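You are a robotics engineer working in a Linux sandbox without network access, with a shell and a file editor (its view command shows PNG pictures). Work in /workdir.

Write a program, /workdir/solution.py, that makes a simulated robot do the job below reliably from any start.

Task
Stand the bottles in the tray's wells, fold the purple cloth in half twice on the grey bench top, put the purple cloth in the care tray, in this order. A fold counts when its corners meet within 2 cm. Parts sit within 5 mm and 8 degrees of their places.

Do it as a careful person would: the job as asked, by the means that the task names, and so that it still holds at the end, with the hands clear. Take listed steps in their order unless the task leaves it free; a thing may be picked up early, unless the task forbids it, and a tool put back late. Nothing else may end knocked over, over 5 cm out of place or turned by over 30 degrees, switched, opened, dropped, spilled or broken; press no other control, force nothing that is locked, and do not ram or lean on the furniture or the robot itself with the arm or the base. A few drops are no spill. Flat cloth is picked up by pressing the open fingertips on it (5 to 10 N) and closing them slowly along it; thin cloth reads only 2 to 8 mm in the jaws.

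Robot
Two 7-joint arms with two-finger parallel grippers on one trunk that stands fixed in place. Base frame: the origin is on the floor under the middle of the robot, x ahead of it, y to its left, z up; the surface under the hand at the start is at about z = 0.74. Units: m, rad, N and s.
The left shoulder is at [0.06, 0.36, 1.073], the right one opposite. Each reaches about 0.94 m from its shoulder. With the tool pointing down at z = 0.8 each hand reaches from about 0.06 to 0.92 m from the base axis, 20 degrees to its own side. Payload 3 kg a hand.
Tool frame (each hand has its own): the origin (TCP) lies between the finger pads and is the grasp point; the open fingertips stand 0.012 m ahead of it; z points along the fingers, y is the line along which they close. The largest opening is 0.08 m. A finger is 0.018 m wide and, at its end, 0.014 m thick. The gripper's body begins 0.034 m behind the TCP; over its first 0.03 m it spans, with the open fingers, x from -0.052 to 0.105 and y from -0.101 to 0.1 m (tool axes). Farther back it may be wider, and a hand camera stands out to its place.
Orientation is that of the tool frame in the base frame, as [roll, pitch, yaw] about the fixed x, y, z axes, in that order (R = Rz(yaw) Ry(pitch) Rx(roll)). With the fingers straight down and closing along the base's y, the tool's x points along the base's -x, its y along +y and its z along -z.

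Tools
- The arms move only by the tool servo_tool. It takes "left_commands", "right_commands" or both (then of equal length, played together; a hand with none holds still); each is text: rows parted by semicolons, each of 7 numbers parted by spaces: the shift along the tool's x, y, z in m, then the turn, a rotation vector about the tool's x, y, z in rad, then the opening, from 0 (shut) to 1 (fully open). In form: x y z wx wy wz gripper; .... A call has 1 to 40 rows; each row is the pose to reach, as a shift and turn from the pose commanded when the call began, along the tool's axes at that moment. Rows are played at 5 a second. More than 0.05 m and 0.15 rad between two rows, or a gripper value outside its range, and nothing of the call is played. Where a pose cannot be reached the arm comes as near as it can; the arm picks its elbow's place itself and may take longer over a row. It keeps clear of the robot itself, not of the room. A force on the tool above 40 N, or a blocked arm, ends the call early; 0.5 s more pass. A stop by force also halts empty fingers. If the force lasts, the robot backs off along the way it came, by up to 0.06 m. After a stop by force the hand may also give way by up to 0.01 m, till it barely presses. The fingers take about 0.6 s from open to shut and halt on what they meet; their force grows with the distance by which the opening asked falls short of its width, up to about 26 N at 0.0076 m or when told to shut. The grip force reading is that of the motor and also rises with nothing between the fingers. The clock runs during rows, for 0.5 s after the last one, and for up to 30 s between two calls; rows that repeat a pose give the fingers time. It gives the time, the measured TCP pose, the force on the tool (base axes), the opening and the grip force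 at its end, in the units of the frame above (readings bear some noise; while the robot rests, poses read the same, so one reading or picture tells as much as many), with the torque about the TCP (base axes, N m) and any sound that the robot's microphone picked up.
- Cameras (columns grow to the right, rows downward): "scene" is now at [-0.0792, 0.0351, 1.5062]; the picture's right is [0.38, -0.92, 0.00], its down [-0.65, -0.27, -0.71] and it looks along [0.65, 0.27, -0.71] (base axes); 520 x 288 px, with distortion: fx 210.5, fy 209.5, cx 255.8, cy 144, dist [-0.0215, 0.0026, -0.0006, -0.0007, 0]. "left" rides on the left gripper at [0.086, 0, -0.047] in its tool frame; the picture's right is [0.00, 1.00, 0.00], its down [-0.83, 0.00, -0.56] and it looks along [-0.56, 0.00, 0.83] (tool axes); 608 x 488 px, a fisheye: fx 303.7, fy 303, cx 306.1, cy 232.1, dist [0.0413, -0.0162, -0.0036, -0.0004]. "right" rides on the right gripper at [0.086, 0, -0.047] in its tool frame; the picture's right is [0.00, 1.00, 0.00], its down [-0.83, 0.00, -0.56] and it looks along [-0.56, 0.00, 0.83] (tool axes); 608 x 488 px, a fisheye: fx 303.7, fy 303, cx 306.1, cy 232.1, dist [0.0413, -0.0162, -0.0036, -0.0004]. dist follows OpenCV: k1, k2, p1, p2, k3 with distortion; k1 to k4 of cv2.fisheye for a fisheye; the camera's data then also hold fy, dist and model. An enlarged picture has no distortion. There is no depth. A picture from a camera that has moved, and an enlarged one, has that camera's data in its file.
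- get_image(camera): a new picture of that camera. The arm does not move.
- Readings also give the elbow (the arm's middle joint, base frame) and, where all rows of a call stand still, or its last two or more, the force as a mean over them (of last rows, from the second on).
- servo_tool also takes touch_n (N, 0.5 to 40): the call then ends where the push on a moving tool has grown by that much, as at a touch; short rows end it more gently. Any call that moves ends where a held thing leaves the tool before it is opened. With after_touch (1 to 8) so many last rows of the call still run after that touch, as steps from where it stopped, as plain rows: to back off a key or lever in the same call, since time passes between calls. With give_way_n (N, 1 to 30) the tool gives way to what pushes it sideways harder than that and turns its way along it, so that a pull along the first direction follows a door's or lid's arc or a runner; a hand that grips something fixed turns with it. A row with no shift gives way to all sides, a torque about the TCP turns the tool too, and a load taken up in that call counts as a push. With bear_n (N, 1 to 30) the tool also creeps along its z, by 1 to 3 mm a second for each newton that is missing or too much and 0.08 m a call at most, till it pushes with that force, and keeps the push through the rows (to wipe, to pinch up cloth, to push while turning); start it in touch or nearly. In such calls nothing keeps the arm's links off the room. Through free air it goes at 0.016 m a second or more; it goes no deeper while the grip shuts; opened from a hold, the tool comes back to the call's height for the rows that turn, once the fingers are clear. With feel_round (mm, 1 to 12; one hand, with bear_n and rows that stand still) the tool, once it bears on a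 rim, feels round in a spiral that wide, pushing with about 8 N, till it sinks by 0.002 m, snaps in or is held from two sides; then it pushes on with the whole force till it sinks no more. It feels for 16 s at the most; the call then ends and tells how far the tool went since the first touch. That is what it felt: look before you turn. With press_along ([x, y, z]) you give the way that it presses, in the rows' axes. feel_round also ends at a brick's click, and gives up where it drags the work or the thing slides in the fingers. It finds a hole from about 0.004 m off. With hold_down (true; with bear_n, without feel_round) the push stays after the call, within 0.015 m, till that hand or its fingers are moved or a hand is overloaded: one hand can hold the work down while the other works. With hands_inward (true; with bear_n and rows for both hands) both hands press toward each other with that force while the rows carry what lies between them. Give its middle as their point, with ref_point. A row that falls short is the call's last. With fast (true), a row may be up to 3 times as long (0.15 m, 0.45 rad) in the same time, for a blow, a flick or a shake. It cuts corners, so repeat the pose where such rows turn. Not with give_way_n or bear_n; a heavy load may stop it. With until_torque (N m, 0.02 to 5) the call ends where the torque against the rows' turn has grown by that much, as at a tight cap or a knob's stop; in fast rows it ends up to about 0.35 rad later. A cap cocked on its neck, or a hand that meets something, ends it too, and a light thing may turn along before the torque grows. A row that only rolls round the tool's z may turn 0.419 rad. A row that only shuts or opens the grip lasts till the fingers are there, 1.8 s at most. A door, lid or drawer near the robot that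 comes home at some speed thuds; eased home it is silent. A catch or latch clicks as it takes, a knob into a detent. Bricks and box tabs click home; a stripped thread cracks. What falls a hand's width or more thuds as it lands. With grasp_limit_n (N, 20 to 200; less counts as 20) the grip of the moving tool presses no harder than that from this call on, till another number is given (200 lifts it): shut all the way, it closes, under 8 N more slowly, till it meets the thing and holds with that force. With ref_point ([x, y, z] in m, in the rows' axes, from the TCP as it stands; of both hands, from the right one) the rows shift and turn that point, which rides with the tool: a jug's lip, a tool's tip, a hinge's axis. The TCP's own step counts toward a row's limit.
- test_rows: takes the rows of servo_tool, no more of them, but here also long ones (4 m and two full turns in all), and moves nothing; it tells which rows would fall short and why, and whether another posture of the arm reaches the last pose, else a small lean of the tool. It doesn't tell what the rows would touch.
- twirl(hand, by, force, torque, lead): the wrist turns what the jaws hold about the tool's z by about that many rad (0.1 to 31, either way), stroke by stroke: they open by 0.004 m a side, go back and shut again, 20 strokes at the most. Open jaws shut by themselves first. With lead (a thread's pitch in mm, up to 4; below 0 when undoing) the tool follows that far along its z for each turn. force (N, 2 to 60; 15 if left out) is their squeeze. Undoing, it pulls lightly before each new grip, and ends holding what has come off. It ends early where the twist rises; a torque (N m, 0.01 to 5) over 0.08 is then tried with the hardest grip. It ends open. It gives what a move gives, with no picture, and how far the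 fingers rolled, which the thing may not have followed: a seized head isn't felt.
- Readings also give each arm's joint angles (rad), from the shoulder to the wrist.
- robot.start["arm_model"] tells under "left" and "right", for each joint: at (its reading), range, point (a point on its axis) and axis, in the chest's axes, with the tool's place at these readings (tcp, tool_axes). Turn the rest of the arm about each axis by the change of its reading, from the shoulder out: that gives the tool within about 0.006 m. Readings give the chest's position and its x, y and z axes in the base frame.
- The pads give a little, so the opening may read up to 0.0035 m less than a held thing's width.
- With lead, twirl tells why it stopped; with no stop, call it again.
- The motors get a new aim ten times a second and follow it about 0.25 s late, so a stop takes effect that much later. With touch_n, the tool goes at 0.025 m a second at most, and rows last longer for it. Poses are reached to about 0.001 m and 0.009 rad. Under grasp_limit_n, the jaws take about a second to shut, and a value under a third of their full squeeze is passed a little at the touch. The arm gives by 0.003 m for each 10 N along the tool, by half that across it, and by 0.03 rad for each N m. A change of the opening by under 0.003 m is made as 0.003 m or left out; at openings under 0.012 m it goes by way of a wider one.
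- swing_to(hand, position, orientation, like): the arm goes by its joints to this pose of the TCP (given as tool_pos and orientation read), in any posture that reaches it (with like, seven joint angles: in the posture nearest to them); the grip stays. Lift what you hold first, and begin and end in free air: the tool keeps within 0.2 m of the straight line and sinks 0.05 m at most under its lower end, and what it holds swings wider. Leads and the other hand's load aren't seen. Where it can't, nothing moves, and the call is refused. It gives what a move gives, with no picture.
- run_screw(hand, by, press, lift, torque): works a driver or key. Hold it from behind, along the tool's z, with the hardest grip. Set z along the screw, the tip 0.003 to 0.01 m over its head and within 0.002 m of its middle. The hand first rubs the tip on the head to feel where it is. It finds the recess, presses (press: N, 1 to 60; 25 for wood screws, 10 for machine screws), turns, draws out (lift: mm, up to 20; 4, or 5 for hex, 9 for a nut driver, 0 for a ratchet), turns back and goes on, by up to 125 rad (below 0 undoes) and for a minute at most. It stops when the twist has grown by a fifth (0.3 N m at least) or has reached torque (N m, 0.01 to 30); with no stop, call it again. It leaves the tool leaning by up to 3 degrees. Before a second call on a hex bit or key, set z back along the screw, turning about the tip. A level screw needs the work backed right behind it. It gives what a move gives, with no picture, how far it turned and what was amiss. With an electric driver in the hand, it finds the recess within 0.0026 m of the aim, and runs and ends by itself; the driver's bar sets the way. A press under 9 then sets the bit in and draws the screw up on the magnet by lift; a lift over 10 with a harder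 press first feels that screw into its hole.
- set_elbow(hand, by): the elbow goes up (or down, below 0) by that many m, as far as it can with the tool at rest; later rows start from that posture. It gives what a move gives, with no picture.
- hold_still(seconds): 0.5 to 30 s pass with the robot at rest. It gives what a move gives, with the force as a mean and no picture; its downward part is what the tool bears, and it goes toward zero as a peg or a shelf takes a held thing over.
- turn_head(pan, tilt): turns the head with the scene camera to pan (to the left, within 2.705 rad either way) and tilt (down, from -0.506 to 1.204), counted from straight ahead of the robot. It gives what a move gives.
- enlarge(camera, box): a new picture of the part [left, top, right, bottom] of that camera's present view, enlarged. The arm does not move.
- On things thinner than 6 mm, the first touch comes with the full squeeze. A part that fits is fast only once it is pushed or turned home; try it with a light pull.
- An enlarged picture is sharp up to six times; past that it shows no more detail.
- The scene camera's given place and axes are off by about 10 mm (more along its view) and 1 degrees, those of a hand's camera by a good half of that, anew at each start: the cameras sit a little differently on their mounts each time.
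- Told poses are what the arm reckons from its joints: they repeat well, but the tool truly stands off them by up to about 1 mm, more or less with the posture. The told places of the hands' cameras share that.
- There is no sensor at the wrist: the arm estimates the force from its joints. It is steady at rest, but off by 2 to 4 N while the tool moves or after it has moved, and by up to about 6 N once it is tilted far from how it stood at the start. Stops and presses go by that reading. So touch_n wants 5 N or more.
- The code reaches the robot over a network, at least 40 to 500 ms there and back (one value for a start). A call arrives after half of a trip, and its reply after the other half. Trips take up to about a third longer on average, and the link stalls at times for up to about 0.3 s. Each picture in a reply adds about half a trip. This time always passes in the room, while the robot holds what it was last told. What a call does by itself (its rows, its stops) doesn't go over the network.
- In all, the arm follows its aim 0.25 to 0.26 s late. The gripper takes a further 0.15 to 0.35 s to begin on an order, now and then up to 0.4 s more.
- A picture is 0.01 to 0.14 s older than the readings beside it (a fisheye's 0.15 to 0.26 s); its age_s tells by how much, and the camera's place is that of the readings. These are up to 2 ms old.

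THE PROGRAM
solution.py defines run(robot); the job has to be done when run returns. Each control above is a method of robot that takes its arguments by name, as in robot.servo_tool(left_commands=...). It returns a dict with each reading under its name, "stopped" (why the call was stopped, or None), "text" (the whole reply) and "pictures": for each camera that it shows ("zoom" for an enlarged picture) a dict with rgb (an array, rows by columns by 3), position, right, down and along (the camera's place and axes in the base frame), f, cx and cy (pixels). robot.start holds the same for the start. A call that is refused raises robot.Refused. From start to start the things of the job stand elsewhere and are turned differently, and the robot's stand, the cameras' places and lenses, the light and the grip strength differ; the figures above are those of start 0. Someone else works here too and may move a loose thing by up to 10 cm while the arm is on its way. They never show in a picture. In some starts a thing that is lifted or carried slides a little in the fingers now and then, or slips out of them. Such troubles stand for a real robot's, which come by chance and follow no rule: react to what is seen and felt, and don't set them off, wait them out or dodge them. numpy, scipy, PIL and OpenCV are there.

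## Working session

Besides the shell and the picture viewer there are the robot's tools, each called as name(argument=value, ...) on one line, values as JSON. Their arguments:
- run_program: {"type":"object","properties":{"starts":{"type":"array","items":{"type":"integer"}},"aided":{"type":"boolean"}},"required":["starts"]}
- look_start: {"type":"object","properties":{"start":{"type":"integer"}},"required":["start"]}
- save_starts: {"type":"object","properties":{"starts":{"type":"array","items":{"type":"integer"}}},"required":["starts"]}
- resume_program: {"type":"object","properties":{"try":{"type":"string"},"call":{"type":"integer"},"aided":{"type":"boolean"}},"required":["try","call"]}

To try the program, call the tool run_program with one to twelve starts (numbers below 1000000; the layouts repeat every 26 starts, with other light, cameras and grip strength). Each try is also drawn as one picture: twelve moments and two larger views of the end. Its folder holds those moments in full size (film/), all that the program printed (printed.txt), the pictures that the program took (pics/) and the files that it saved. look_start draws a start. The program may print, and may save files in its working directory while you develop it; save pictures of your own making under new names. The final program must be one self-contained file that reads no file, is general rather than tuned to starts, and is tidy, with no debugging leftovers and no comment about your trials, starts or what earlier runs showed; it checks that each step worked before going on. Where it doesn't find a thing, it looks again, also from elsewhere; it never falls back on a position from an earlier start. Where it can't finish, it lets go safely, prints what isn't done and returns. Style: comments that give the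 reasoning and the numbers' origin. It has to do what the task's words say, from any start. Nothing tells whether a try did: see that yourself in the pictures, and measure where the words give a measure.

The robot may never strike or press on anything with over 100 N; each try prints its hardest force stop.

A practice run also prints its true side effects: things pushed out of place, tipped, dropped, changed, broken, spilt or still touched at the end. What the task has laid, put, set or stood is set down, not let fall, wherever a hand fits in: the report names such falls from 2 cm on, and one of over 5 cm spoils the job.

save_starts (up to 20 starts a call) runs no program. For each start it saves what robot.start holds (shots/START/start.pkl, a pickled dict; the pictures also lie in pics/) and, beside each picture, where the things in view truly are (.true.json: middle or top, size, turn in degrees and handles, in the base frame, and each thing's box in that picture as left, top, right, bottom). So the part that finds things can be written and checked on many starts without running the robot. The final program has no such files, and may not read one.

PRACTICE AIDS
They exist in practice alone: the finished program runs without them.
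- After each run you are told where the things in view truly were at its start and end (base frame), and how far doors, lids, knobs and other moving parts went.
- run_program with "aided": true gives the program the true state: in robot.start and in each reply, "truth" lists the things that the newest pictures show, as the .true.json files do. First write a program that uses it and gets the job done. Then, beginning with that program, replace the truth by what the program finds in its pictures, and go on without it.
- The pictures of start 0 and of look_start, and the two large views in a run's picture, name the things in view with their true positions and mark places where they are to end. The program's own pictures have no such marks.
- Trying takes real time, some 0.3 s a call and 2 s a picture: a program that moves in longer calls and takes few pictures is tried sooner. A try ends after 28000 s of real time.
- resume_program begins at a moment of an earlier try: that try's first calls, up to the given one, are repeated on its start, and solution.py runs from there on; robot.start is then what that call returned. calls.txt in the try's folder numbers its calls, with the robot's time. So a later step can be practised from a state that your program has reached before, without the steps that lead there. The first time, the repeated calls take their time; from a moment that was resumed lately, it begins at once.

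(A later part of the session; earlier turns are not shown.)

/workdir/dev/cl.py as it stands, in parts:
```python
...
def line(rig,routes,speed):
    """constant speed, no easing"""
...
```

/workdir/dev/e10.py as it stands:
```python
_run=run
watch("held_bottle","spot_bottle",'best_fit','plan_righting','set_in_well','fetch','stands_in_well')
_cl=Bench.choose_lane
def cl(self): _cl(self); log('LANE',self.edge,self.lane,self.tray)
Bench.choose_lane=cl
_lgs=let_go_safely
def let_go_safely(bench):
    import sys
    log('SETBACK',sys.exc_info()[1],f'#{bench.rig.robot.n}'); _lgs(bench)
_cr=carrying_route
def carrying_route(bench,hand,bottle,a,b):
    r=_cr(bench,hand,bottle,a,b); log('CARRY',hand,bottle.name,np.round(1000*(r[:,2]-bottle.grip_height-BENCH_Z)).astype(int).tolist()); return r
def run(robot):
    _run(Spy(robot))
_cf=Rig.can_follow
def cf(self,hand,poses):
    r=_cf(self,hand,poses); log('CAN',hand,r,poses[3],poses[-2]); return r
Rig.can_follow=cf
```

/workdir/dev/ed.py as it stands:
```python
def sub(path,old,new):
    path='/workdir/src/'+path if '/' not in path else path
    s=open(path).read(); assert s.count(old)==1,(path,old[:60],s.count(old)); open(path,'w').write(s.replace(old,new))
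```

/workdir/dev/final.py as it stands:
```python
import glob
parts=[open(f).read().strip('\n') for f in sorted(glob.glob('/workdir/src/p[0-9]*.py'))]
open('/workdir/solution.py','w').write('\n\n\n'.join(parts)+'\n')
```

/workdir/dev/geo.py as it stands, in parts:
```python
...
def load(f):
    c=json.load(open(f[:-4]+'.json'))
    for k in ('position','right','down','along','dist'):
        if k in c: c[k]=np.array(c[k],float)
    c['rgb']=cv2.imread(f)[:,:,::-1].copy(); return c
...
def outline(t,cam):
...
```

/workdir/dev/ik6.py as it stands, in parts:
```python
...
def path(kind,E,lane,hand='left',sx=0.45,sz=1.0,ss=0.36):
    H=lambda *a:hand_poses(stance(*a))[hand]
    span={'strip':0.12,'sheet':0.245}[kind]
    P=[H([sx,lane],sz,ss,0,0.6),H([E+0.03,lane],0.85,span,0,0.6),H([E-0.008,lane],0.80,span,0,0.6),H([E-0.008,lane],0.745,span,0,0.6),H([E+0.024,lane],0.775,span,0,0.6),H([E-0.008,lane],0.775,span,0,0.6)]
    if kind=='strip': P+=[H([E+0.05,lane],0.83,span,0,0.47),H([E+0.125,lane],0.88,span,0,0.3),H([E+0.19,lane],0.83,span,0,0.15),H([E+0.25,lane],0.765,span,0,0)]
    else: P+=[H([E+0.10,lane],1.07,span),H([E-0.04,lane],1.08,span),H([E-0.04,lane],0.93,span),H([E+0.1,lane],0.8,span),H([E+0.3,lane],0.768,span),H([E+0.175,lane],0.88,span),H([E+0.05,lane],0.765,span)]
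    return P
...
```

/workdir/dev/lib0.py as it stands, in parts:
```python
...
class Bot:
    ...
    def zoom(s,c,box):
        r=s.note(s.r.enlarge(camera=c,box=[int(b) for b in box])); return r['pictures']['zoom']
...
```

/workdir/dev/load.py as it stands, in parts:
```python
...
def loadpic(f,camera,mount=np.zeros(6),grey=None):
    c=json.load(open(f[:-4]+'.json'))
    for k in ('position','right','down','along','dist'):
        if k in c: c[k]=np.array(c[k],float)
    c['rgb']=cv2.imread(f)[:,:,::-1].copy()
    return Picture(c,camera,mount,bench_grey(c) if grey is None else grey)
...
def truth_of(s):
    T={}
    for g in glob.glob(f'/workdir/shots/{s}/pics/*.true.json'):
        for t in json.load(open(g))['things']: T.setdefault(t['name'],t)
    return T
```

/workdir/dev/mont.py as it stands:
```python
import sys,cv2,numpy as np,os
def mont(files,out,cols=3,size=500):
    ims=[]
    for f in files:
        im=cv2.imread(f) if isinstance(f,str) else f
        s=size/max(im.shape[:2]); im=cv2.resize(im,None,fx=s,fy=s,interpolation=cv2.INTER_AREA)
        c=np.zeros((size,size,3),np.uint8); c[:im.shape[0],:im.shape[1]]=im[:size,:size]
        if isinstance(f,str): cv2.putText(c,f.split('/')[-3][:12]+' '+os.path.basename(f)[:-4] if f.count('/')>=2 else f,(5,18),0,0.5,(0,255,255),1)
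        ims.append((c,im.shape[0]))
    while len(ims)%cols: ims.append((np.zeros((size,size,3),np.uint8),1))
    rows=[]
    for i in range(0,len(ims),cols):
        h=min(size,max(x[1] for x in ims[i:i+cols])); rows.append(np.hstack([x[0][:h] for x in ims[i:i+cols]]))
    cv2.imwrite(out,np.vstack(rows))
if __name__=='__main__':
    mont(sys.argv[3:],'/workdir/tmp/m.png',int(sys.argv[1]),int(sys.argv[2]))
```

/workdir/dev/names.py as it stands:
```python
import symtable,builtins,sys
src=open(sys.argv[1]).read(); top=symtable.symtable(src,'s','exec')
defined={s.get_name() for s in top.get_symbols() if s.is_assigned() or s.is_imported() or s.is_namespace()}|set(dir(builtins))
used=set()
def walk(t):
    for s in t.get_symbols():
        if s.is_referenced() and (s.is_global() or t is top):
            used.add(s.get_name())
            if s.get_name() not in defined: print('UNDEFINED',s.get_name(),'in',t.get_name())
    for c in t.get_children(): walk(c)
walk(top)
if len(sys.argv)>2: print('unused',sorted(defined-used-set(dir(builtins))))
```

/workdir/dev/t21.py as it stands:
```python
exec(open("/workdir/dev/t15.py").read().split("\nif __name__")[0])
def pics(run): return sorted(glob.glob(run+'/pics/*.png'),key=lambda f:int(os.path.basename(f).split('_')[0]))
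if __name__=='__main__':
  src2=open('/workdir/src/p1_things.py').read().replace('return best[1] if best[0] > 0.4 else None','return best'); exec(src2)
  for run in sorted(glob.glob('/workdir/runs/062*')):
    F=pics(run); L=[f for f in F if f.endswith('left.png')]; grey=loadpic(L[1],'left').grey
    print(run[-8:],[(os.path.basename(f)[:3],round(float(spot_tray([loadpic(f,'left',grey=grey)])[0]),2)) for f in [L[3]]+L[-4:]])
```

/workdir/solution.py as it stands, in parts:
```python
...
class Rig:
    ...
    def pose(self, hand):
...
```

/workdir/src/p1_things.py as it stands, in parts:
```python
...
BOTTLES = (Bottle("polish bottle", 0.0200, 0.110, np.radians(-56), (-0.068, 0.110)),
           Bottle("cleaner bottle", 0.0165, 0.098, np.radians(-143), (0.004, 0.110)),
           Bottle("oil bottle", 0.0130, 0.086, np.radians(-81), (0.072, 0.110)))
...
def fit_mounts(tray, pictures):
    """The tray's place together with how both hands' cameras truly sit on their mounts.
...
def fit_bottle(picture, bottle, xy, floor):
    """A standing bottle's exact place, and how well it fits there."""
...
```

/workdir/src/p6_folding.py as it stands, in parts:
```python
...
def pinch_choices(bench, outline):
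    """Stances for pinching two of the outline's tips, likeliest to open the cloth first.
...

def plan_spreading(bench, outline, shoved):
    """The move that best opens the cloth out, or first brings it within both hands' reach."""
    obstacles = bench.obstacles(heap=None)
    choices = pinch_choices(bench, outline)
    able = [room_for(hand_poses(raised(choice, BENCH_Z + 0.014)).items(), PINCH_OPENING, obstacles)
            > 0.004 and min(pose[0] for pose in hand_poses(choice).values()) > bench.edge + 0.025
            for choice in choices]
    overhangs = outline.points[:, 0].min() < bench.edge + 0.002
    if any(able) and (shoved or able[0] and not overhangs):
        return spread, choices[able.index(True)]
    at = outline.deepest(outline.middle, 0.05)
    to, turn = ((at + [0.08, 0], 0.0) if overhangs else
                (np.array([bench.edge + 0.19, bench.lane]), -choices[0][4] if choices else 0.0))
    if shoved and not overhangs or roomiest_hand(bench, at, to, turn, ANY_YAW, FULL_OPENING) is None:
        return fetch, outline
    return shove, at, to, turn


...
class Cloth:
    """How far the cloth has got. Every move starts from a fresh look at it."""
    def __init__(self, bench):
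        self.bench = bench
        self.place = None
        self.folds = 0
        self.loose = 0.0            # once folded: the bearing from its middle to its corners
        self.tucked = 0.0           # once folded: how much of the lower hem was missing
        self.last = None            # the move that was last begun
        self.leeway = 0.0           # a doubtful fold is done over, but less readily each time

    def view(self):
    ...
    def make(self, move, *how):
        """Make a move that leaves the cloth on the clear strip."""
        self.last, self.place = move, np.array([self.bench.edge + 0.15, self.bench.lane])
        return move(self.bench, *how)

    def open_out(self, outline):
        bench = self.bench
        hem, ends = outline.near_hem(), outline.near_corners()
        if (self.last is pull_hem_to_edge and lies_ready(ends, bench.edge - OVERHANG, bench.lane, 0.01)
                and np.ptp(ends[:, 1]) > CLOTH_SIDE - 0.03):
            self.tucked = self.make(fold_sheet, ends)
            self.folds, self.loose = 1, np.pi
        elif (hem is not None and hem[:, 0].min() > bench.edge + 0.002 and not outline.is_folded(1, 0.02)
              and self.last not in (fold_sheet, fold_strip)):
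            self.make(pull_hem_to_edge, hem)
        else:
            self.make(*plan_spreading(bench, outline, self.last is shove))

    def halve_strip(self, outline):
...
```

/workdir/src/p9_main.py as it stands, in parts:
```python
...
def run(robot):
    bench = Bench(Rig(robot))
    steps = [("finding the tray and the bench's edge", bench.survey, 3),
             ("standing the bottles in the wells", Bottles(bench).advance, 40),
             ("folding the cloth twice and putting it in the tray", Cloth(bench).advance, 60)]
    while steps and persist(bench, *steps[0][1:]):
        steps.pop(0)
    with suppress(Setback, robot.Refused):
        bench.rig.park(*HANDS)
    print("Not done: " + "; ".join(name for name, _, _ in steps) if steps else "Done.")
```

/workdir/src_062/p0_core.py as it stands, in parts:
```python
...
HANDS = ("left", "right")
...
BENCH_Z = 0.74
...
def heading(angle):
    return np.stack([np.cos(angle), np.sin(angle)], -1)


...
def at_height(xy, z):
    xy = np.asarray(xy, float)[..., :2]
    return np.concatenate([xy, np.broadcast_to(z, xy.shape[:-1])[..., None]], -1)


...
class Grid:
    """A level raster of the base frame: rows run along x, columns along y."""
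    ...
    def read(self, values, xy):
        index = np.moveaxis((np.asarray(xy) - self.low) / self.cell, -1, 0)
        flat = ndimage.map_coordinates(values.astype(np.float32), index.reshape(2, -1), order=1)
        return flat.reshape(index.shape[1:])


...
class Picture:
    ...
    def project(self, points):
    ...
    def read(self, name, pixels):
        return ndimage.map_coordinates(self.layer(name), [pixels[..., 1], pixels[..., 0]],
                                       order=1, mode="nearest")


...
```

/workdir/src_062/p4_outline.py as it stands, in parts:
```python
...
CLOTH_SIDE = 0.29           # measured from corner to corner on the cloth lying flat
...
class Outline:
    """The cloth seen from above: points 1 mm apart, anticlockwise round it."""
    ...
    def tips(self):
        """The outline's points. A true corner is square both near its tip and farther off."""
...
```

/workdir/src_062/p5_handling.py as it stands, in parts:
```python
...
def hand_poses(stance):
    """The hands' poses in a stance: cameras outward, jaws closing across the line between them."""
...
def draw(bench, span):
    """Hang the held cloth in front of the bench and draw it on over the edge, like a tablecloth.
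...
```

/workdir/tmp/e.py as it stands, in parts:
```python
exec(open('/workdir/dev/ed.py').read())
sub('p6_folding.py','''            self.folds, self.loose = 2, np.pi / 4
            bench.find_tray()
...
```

```bash
cd /workdir && cat > dev/t28.py <<'EOF'
exec(open("/workdir/dev/t21.py").read().split("\nif __name__")[0])
def calib(run):
    s=int(run.split('start')[1]); T=truth_of(s%26); t=T['care tray']; tray=np.r_[t['centre'][:2],np.radians(t['yaw'])]
    F=[f for f in pics(run) if '/000_' not in f]
    grey={h:loadpic([f for f in F if f.endswith(h+'.png')][0],h).grey for h in HANDS}
    Z=[f for f in F if 'zoom' in f][:8]
    P=[loadpic(f,h,grey=grey[h]) for f,h in zip(Z,['left']*5+['right']*3)]
    tray,m,share=fit_mounts(tray,P)
    return T,tray,m,grey,share
if __name__=='__main__':
  run='/workdir/runs/062_start100'; T,tray,m,grey,share=calib(run); c=np.array(T['cleaner bottle']['centre'][:2]); print(c,share,m)
  for n in ('095','111'):
    for h in HANDS:
        p=loadpic(run+'/pics/%s_zoom.png'%n,h,m[h],grey=grey[h])
        print(n,h,p.position.round(3),[(lambda r:((1000*(r[0]-c)).round(1),round(float(r[1]),2)))(fit_bottle(p,BOTTLES[1],c+d,BENCH_Z)) for d in ([0,0],[.004,.003],[-.004,.003],[0,-0.006])])
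        ring=at_height(heading(np.arange(40)*np.pi/20),0); xy=fit_bottle(p,BOTTLES[1],c,BENCH_Z)[0]
        for name in ('tint','unblue','red','light'):
            print(name,[round(float(p.read(name,p.project(at_height(xy,BENCH_Z+0.066)+r*ring)).mean()),2) for r in np.arange(0.009,0.021,0.001)])
EOF
python3 dev/t28.py
```

```text
[ 0.86  -0.039] 0.8623188405797102 {'left': array([ 0.0034,  0.0035,  0.0057,  0.0055, -0.0033, -0.0016]), 'right': array([ 0.0022,  0.0034,  0.0177,  0.0049, -0.0143, -0.0087])}
095 left [ 0.857 -0.045  0.971] [(array([-0.9, -5.9]), 0.4), (array([ 1.8, -4.8]), 0.4), (array([-1.1, -5.2]), 0.4), (array([-1. , -5.7]), 0.4)]
tint [0.05, 0.05, 0.06, 0.23, 0.34, 0.42, 0.52, 0.55, 0.36, 0.22, 0.1, 0.04, 0.04]
unblue [-0.46, -0.45, -0.38, -0.34, -0.34, -0.34, -0.36, -0.4, -0.42, -0.46, -0.49, -0.51, -0.52]
red [-0.03, -0.03, -0.04, -0.18, -0.27, -0.34, -0.42, -0.44, -0.29, -0.18, -0.09, -0.03, -0.03]
light [0.44, 0.44, 0.37, 0.35, 0.35, 0.36, 0.39, 0.43, 0.44, 0.47, 0.49, 0.51, 0.51]
095 right [ 0.858 -0.043  0.959] [(array([-0.4, -2.2]), 1.0), (array([-0.4, -2.2]), 1.0), (array([-0.4, -2.2]), 1.0), (array([-0.4, -2.2]), 1.0)]
tint [0.02, 0.02, 0.02, 0.23, 0.53, 0.57, 0.56, 0.5, 0.08, 0.04, 0.04, 0.04, 0.04]
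unblue [-0.49, -0.48, -0.45, -0.29, -0.41, -0.44, -0.44, -0.46, -0.55, -0.57, -0.59, -0.6, -0.61]
red [0.01, 0.02, 0.02, -0.12, -0.39, -0.43, -0.42, -0.37, -0.02, 0.01, 0.01, 0.01, 0.01]
light [0.49, 0.49, 0.45, 0.31, 0.46, 0.5, 0.5, 0.51, 0.58, 0.59, 0.61, 0.62, 0.63]
111 left [ 0.857 -0.043  0.971] [(array([-0.6, -6. ]), 0.42), (array([ 2.1, -5. ]), 0.4), (array([-0.7, -5.2]), 0.42), (array([-0.6, -5.9]), 0.4)]
tint [0.05, 0.05, 0.05, 0.22, 0.34, 0.43, 0.53, 0.55, 0.36, 0.22, 0.1, 0.04, 0.04]
unblue [-0.44, -0.43, -0.36, -0.32, -0.31, -0.32, -0.35, -0.38, -0.4, -0.44, -0.48, -0.49, -0.5]
red [-0.03, -0.03, -0.03, -0.17, -0.27, -0.34, -0.42, -0.45, -0.29, -0.18, -0.08, -0.03, -0.03]
light [0.42, 0.41, 0.35, 0.33, 0.33, 0.34, 0.38, 0.41, 0.42, 0.45, 0.48, 0.48, 0.49]
111 right [ 0.857 -0.041  0.959] [(array([-0.2, -2.4]), 1.0), (array([-0.2, -2.4]), 1.0), (array([-0.2, -2.4]), 1.0), (array([-0.2, -2.4]), 1.0)]
tint [0.02, 0.02, 0.02, 0.24, 0.53, 0.57, 0.56, 0.49, 0.07, 0.04, 0.04, 0.04, 0.04]
unblue [-0.47, -0.46, -0.42, -0.27, -0.4, -0.42, -0.42, -0.44, -0.53, -0.55, -0.56, -0.57, -0.58]
red [0.02, 0.02, 0.02, -0.13, -0.39, -0.43, -0.42, -0.36, -0.01, 0.01, 0.01, 0.01, 0.01]
light [0.47, 0.46, 0.42, 0.29, 0.45, 0.47, 0.48, 0.49, 0.55, 0.57, 0.58, 0.59, 0.6]
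```

```bash
cd /workdir/runs/062_start106/pics && ls | grep zoom.png | sort -n | tr '\n' ' '; python3 /workdir/dev/mont.py 6 220 $(ls | grep zoom.png | sort -n | awk -F_ '$1>=290')
```

```text
010_zoom.png 014_zoom.png 016_zoom.png 019_zoom.png 021_zoom.png 025_zoom.png 028_zoom.png 030_zoom.png 040_zoom.png 051_zoom.png 057_zoom.png 058_zoom.png 077_zoom.png 082_zoom.png 083_zoom.png 102_zoom.png 107_zoom.png 108_zoom.png 130_zoom.png 138_zoom.png 157_zoom.png 181_zoom.png 200_zoom.png 224_zoom.png 241_zoom.png 259_zoom.png 268_zoom.png 283_zoom.png 284_zoom.png 286_zoom.png 287_zoom.png 289_zoom.png 291_zoom.png 296_zoom.png 302_zoom.png 309_zoom.png 320_zoom.png 321_zoom.png 323_zoom.png 324_zoom.png 326_zoom.png 327_zoom.png 333_zoom.png 340_zoom.png 346_zoom.png 349_zoom.png 391_zoom.png 403_zoom.png 418_zoom.png 440_zoom.png 455_zoom.png 472_zoom.png 481_zoom.png 495_zoom.png 496_zoom.png 498_zoom.png 499_zoom.png 501_zoom.png 502_zoom.png 508_zoom.png 514_zoom.png 520_zoom.png 531_zoom.png 532_zoom.png 534_zoom.png 535_zoom.png 537_zoom.png 538_zoom.png 540_zoom.png 541_zoom.png 543_zoom.png 544_zoom.png 546_zoom.png 547_zoom.png 549_zoom.png 550_zoom.png 552_zoom.png 553_zoom.png 555_zoom.png 556_zoom.png 562_zoom.png 569_zoom.png 575_zoom.png 578_zoom.png 619_zoom.png 
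```

View /workdir/tmp/m.png

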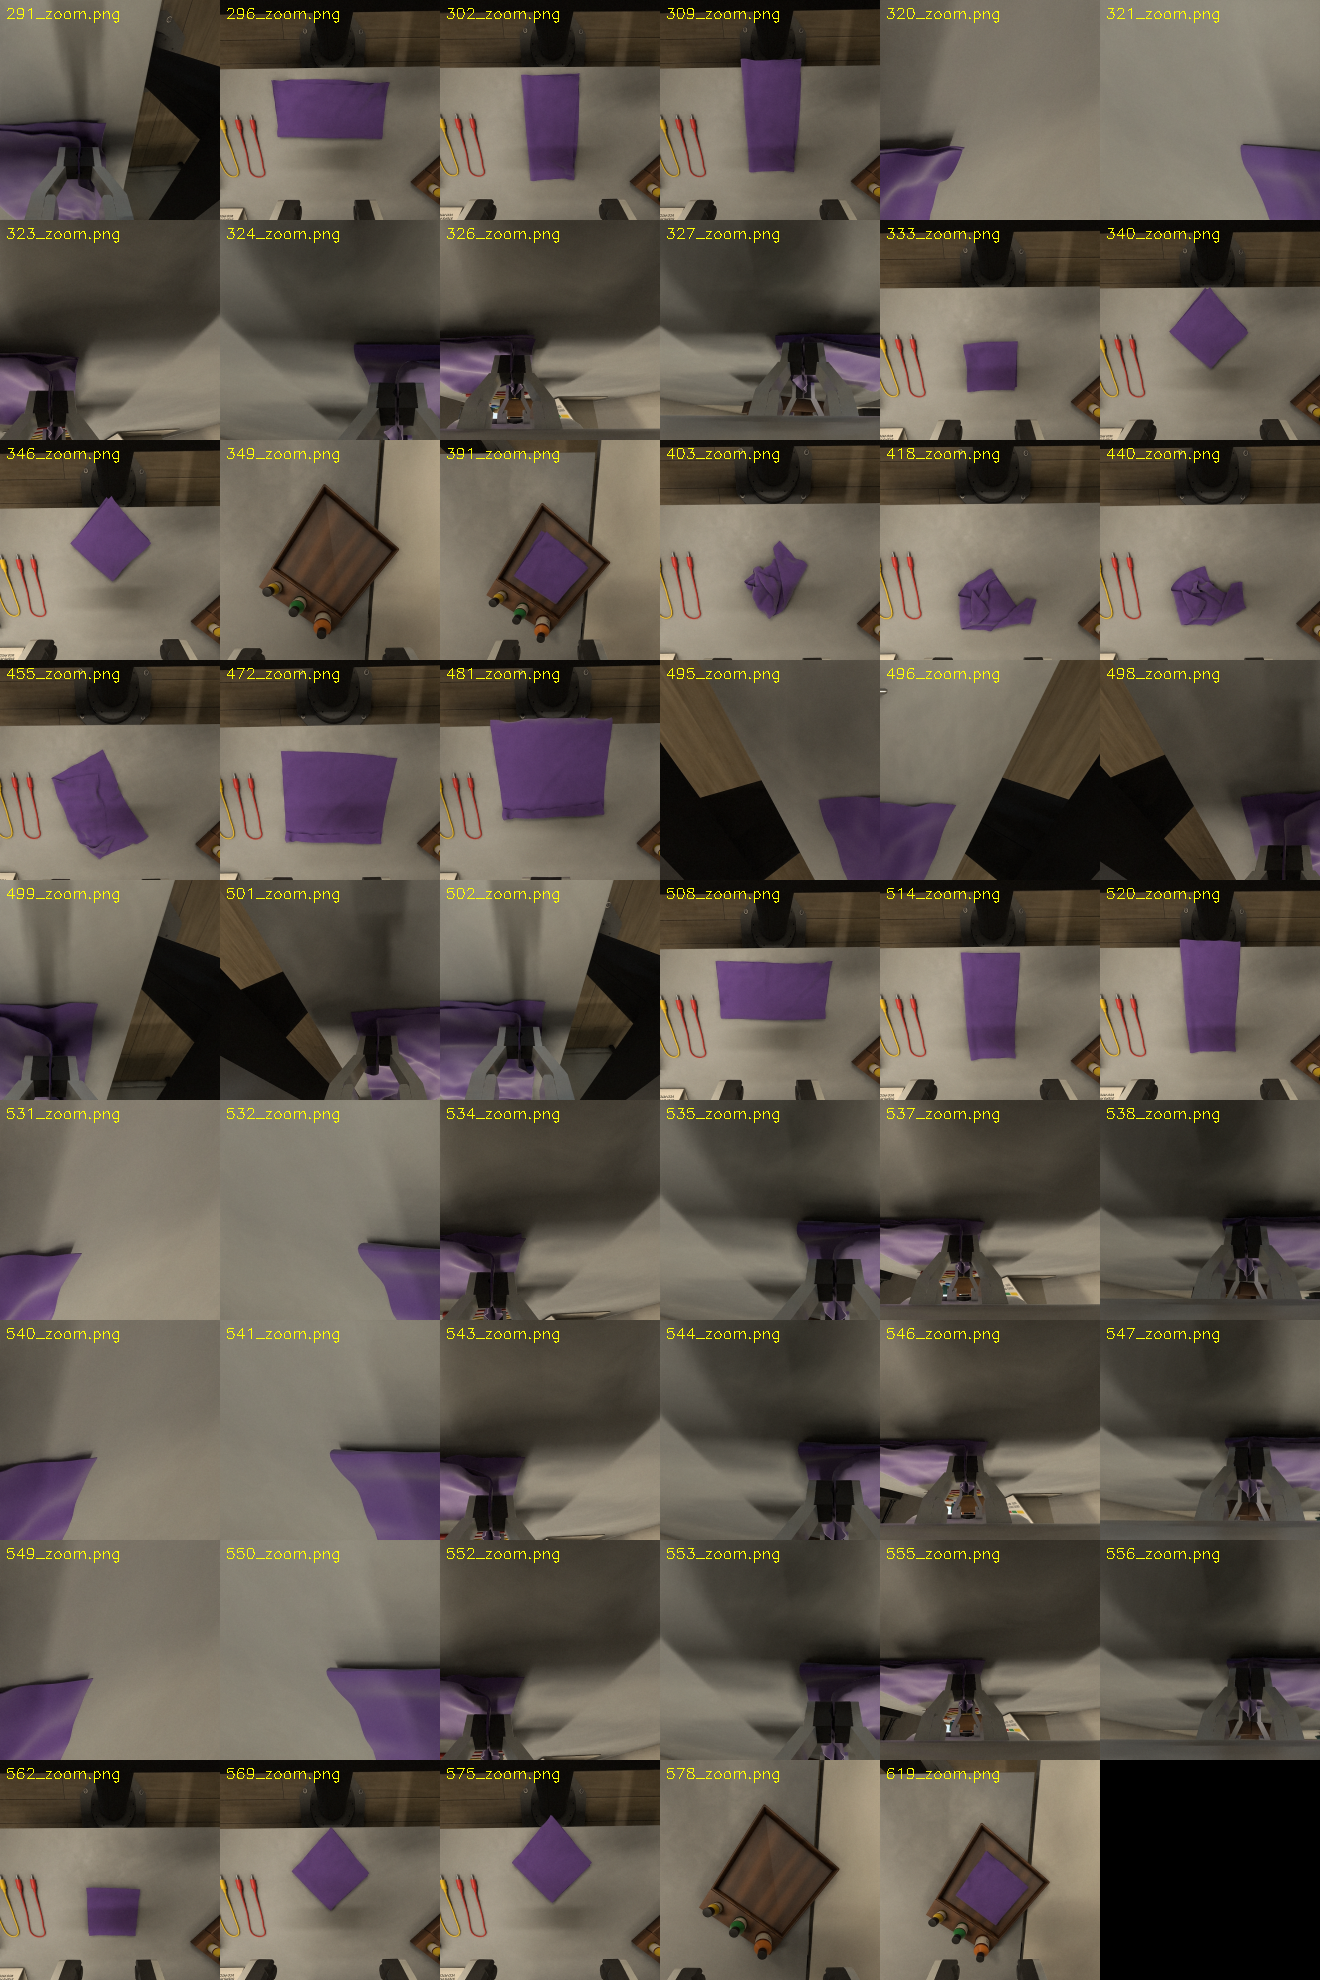

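```bash
cd /workdir/runs/062_start108/pics && python3 - <<'EOF'
import glob,json,os,subprocess
F=sorted(glob.glob('*zoom.png'),key=lambda f:int(f.split('_')[0]))
K=[f for f in F if json.load(open(f[:-3]+'json'))['position'][2]>1.08 and int(f.split('_')[0])>40]
print(len(K)); subprocess.run(['python3','/workdir/dev/mont.py','8','170']+K)
EOF
```

```text
42
```

View /workdir/tmp/m.png

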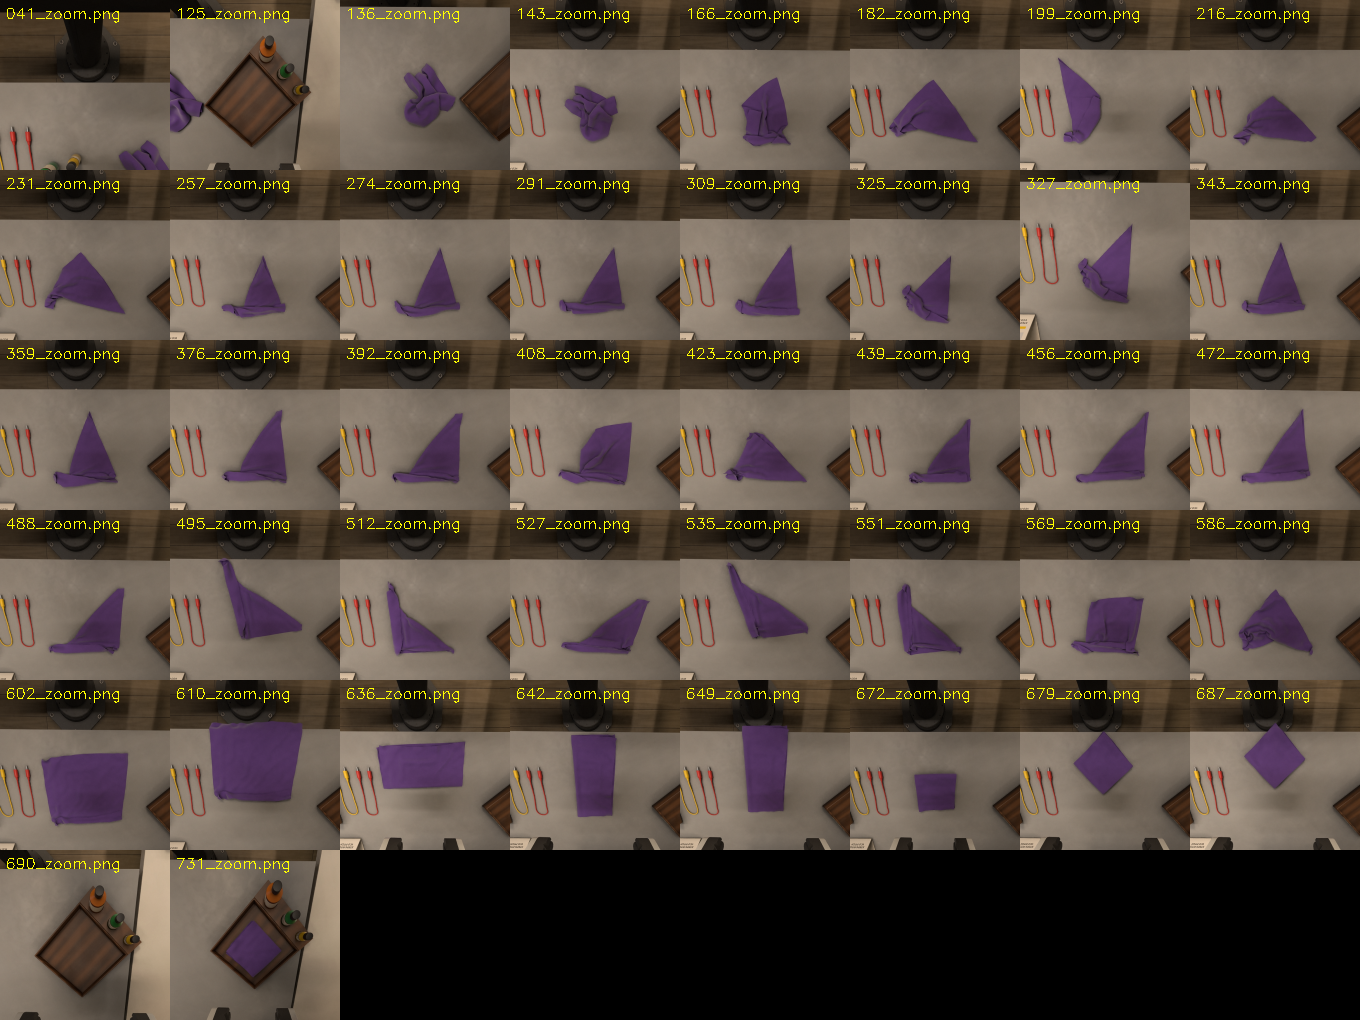

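```bash
cd /workdir && cat > dev/t29.py <<'EOF'
exec(open("/workdir/dev/t28.py").read().split("\nif __name__")[0])
def views(run):
    T,tray,m,grey,share=calib(run); out=[]
    for f in pics(run):
        if 'zoom' in f and int(os.path.basename(f).split('_')[0])>45:
            p=loadpic(f,'left',m['left'],grey=grey['left'])
            if p.position[2]>1.12 and abs(p.axes[2,2])>0.9:
                mid=p.position+p.axes[:,2]*(0.743-p.position[2])/p.axes[2,2]
                try: out.append((os.path.basename(f)[:3],Outline(p,mid[:2],0.743)))
                except Setback: pass
    return out
if __name__=='__main__':
  run=glob.glob('/workdir/runs/'+sys.argv[1])[0]
  class B: edge=0.3
  tiles=[]
  for n,o in views(run):
    if not int(sys.argv[2])<=int(n)<=int(sys.argv[3]): continue
    g=Grid(o.middle-0.2,o.middle+0.2,0.002); px=o.picture.project(at_height(g.xy,0.743)).astype(np.float32)
    im=np.ascontiguousarray(cv2.remap(o.picture.data['rgb'],px[...,0],px[...,1],1)[...,::-1]); im=(im*1.5).clip(0,255).astype(np.uint8)
    I=lambda xy:tuple(int(v) for v in ((xy-g.low)/g.cell)[::-1])
    for t in o.tips(): cv2.putText(im,'%d'%round(10*t.trust),I(t.xy),0,0.45,(0,255,255),1)
    for k,c in enumerate(pinch_choices(B,o)[:2]):
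        P=hand_poses(c); cv2.line(im,I(P['left'][:2]),I(P['right'][:2]),((0,255,0),(0,0,255))[k],1)
    cv2.putText(im,n+' %.2f'%(o.area/0.29**2),(2,14),0,0.45,(255,255,255),1); tiles.append(im[:200,:200])
  while len(tiles)%7: tiles.append(0*tiles[0])
  cv2.imwrite('/workdir/tmp/m.png',np.vstack([np.hstack(tiles[i:i+7]) for i in range(0,len(tiles),7)]))
EOF
python3 dev/t29.py 062_start108 140 605; for r in runs/05[0-9]_* runs/061_*; do [ -f $r/log.txt ] && echo -n "$(basename $r):$(grep -c -i '^spread' $r/log.txt) "; done; grep -i -m5 spread runs/061_start16/log.txt
```

```text
050_start11:0 051_start11:0 052_start11:0 053_start0:1 053_start17:2 053_start2:2 053_start3:2 054_start2:0 055_start28:1 055_start30:0 055_start32:2 055_start34:2 055_start35:1 055_start39:3 055_start47:0 055_start48:9 056_start22:0 057_start22:0 058_start27:0 058_start28:2 058_start29:21 058_start30:4 058_start31:0 058_start33:0 058_start34:2 058_start36:0 058_start37:8 058_start38:3 058_start40:2 058_start47:2 059_start27:0 059_start28:0 059_start29:0 059_start30:0 059_start32:0 059_start34:0 059_start37:0 059_start47:0 061_start16:2 061_start18:2 061_start19:2 061_start20:3 061_start23:11 061_start24:3 061_start25:2 061_start29:3 061_start40:3 061_start6:2 061_start7:1 061_start8:4 spread ([ 0.492 -0.009  0.768  0.118  0.043  0.   ]) -> None
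spread ([ 0.406  0.06   0.768  0.199 -0.567  0.   ]) -> None
```

View /workdir/tmp/m.png

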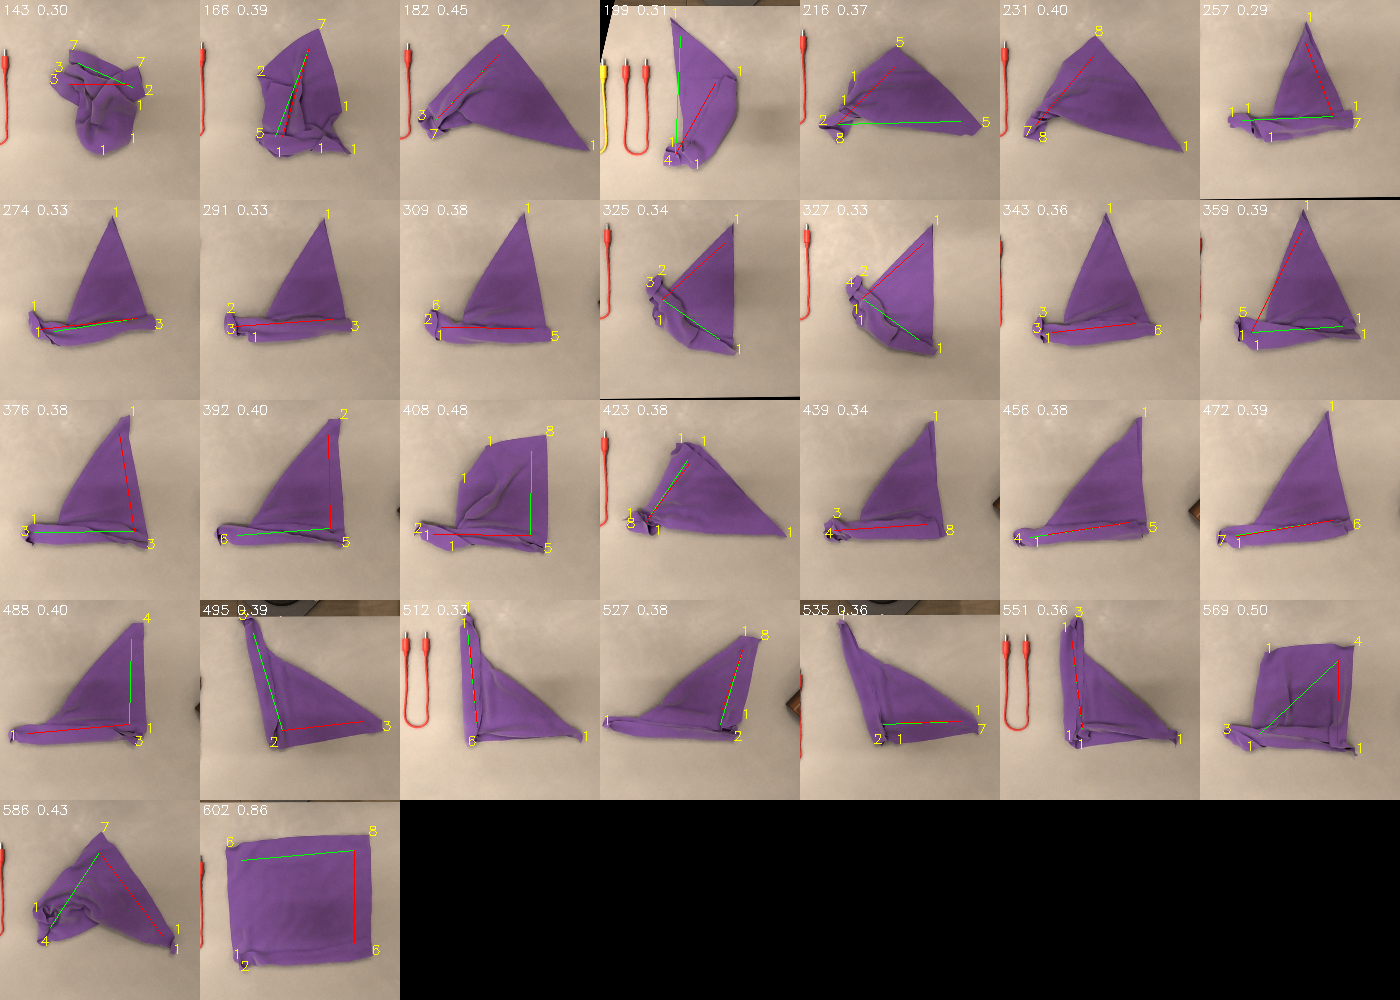

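```bash
cd /workdir && python3 dev/t29.py 058_start29 100 900; cp tmp/m.png tmp/a.png;  python3 dev/t29.py 061_start23 100 500; cp tmp/m.png tmp/b.png; python3 -c "
import cv2,numpy as np
a=cv2.imread('tmp/a.png');b=cv2.imread('tmp/b.png');print(a.shape,b.shape);cv2.imwrite('tmp/m.png',cv2.resize(np.vstack([a,b]),None,fx=0.85,fy=0.85,interpolation=3))"
```

```text
(1000, 1400, 3) (600, 1400, 3)
```

View /workdir/tmp/m.png

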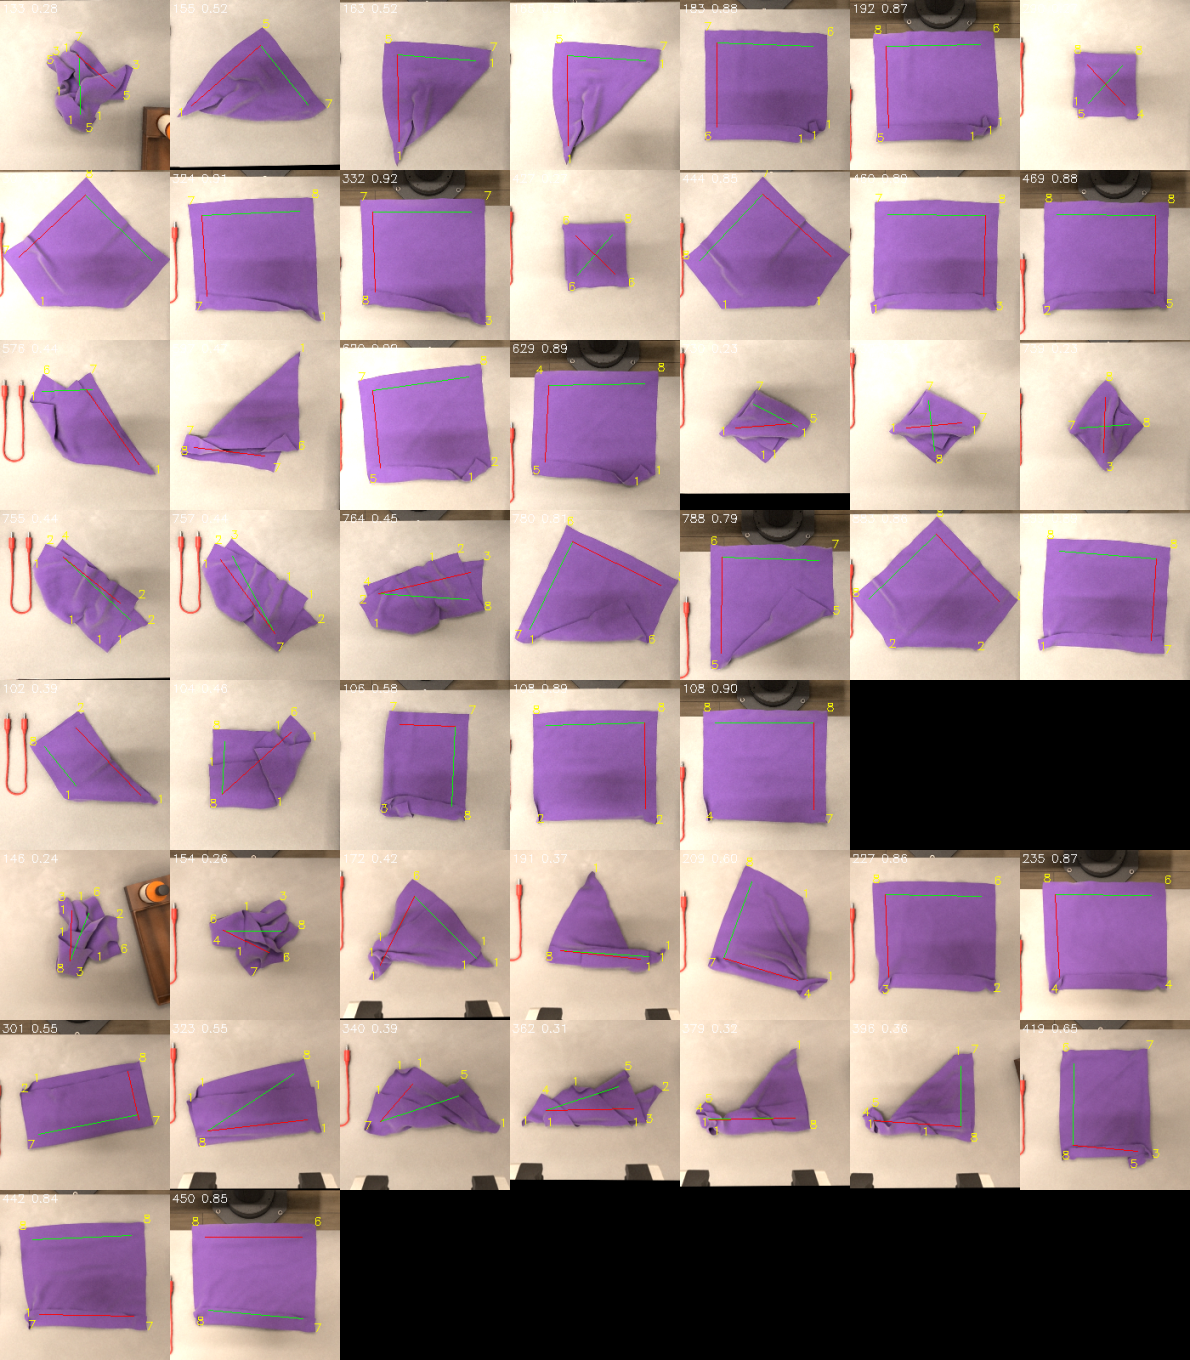

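```bash
cd /workdir && python3 - <<'EOF'
exec(open('/workdir/dev/ed.py').read())
sub('p6_folding.py','''        self.last = None            # the move that was last begun
''','''        self.last = None            # the move that was last begun
        self.regripped = False      # whether that pinched the same places as the one before it
''')
sub('p6_folding.py','''            self.make(*plan_spreading(bench, outline, self.last is shove))
''','''            move, *how = plan_spreading(bench, outline, self.last is shove, self.regripped)
            self.regripped = self.last is move is spread and is_regrip(bench, *how)
            self.make(move, *how)
''')
sub('p5_handling.py' if 'def plan_spreading' in open('src/p5_handling.py').read() else 'p6_folding.py','''def plan_spreading(bench, outline, shoved):
    """The move that best opens the cloth out, or first brings it within both hands' reach."""
    obstacles = bench.obstacles(heap=None)
    choices = pinch_choices(bench, outline)
''','''def is_regrip(bench, choice):
    """Whether a stance pinches the cloth about where both hands let go of it after a draw."""
    return min(pose[0] for pose in hand_poses(choice).values()) > bench.edge + 0.22


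def plan_spreading(bench, outline, shoved, regripped):
    """The move that best opens the cloth out, or first brings it within both hands' reach."""
    obstacles = bench.obstacles(heap=None)
    # One regrip may shed a trapped layer; more would lay the cloth down the same way each time.
    choices = [choice for choice in pinch_choices(bench, outline)
               if not (regripped and is_regrip(bench, choice))]
''')
sub('p9_main.py','Cloth(bench).advance, 60)','Cloth(bench).advance, 80)')
EOF
python3 dev/final.py; python3 dev/names.py solution.py x; grep -n enlarge runs/062_start108/calls.txt | sed -n 18,34p; ls runs/062_start108/pics | grep zoom.png | sort -n | sed -n 18,34p | tr '\n' ' '; cat dev/mk.sh; wc -l solution.py
```

```text
unused ['run']
83:83 142.6 s enlarge
85:85 143.8 s enlarge
89:89 156.0 s enlarge
90:90 156.2 s enlarge
103:103 172.8 s enlarge
112:112 186.6 s enlarge
118:118 201.3 s enlarge
137:137 250.5 s enlarge
151:151 291.4 s enlarge
165:165 335.9 s enlarge
180:180 382.5 s enlarge
194:194 421.0 s enlarge
217:217 479.5 s enlarge
233:233 519.9 s enlarge
249:249 559.6 s enlarge
265:265 605.8 s enlarge
280:280 646.6 s enlarge
103_zoom.png 105_zoom.png 110_zoom.png 111_zoom.png 125_zoom.png 136_zoom.png 143_zoom.png 166_zoom.png 182_zoom.png 199_zoom.png 216_zoom.png 231_zoom.png 257_zoom.png 274_zoom.png 291_zoom.png 309_zoom.png 325_zoom.png #!/bin/bash
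cd /workdir; cat src/p[0-9]*.py dev/hooks.py "${@/#/dev/}" > solution.py; python3 dev/names.py solution.py; date
2096 solution.py
```

```bash
cd /workdir && cp solution.py final_063.py && dev/mk.sh h2.py e10.py
```

```text
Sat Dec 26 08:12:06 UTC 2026
```

resume_program(try="062_start108", call=217, aided=true)

```text
start 108: the program ran to its end; ended at 636 s after 91 calls; force stops 0; side effects: none; picture: runs/063_start108/film.png
truly, at the start (base frame, m): care tray middle [0.582, 0.48, 0.755], turned 46.0 degrees; polish bottle middle [0.729, -0.016, 0.795], turned -20.0 degrees; cleaner bottle middle [0.568, -0.066, 0.789], turned -22.0 degrees; oil bottle middle [0.543, -0.001, 0.783], turned -48.0 degrees; purple cloth middle [0.604, 0.191, 0.754], its own corners [[0.493, 0.191, 0.741], [0.535, 0.116, 0.741], [0.644, 0.181, 0.743], [0.65, 0.269, 0.741]], 27% lying open; tray top [0.602, 0.46, 0.745], turned 46.0 degrees; red plug middle [0.481, -0.125, 0.746], turned -90.0 degrees; red lead middle [0.581, -0.145, 0.743]; red plug middle [0.481, -0.165, 0.746], turned -90.0 degrees; yellow plug middle [0.481, -0.21, 0.746], turned -90.0 degrees; yellow lead middle [0.58, -0.23, 0.743]; yellow plug middle [0.481, -0.25, 0.746], turned -90.0 degrees
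truly, at the end (base frame, m): care tray middle [0.582, 0.48, 0.755], turned 46.0 degrees; polish bottle middle [0.456, 0.507, 0.8], turned -27.0 degrees; cleaner bottle middle [0.506, 0.56, 0.794], turned -4.0 degrees; oil bottle middle [0.554, 0.608, 0.788], turned -19.0 degrees; purple cloth middle [0.63, 0.081, 0.75], its own corners [[0.669, -0.042, 0.741], [0.631, 0.191, 0.748], [0.455, 0.101, 0.742], [0.635, 0.184, 0.743]], 27% lying open; tray top [0.602, 0.46, 0.745], turned 46.0 degrees; blue plug middle [0.481, -0.62, 0.746], turned -90.0 degrees; blue plug middle [0.481, -0.66, 0.746], turned -90.0 degrees; orange lead middle [0.46, -0.46, 0.743]; green plug middle [0.481, -0.705, 0.746], turned -90.0 degrees; green plug middle [0.481, -0.745, 0.746], turned -90.0 degrees; blue lead middle [0.58, -0.64, 0.743]; teal block middle [0.435, -0.83, 0.77], turned -90.0 degrees; tape tray middle [0.22, 0.724, 0.757], turned 0.0 degrees; orange plug middle [0.44, -0.361, 0.746], turned 180.0 degrees; modular synthesizer middle [0.62, -0.435, 0.772], turned -90.0 degrees
Setback: the tray did not look the same from all sides
Setback: the tray did not look the same from all sides
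Setback: the tray did not look the same from all sides
Not done: finding the tray and the bench's edge; standing the bottles in the wells; folding the cloth twice and putting it in the tray
```

```bash
cd /workdir && cp src_062/p5_handling.py src_062/p6_folding.py src/ && python3 - <<'EOF'
exec(open('/workdir/dev/ed.py').read())
sub('p6_folding.py','''        self.last = None            # the move that was last begun
''','''        self.last = None            # the move that was last begun
        self.spreads = 0            # how often it has been spread without coming open
''')
sub('p6_folding.py','''            self.make(pull_hem_to_edge, hem)
        else:
            self.make(*plan_spreading(bench, outline, self.last is shove))
''','''            self.spreads = 0
            self.make(pull_hem_to_edge, hem)
        elif self.spreads >= 5 and outline.area < CLOTH_SIDE**2 / 2:
            # Corners that were pinched together nest, and are pinched together again and again.
            # Hung from its middle, the cloth falls apart into a fresh heap.
            self.spreads = 0
            self.make(fetch, outline)
        else:
            self.make(*plan_spreading(bench, outline, self.last is shove))
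            self.spreads += self.last is spread
''')
EOF
grep -n "fit_mounts\|spot_tray" runs/063_start108/log.txt | cut -c1-260; cd runs/063_start108/pics; python3 /workdir/dev/mont.py 4 300 $(ls | grep zoom.png | sort -n | tail -8)
```

```text
9:spot_tray () -> [0.58  0.48  0.785]
12:spot_tray () -> [0.58  0.48  0.785]
31:fit_mounts ([0.58  0.48  0.785]) -> ([0.583 0.48  0.797], {left: [ 0.003 -0.002  0.008 -0.009 -0.005 -0.006], right: [ 0.007 -0.002 -0.002  0.006 -0.021  0.006]}, 0.5000)
47:spot_tray () -> [0.58  0.48  0.785]
50:spot_tray () -> [0.58  0.48  0.785]
68:fit_mounts ([0.58  0.48  0.785]) -> ([0.583 0.48  0.797], {left: [ 0.002 -0.002  0.008 -0.007 -0.002 -0.004], right: [ 0.003 -0.002  0.     0.005 -0.015  0.008]}, 0.4968)
84:spot_tray () -> [0.58  0.48  0.785]
87:spot_tray () -> [0.58  0.48  0.785]
105:fit_mounts ([0.58  0.48  0.785]) -> ([0.583 0.48  0.798], {left: [ 0.003 -0.002  0.008 -0.008 -0.005 -0.007], right: [ 0.002 -0.003  0.001  0.004 -0.012  0.009]}, 0.5095)
```

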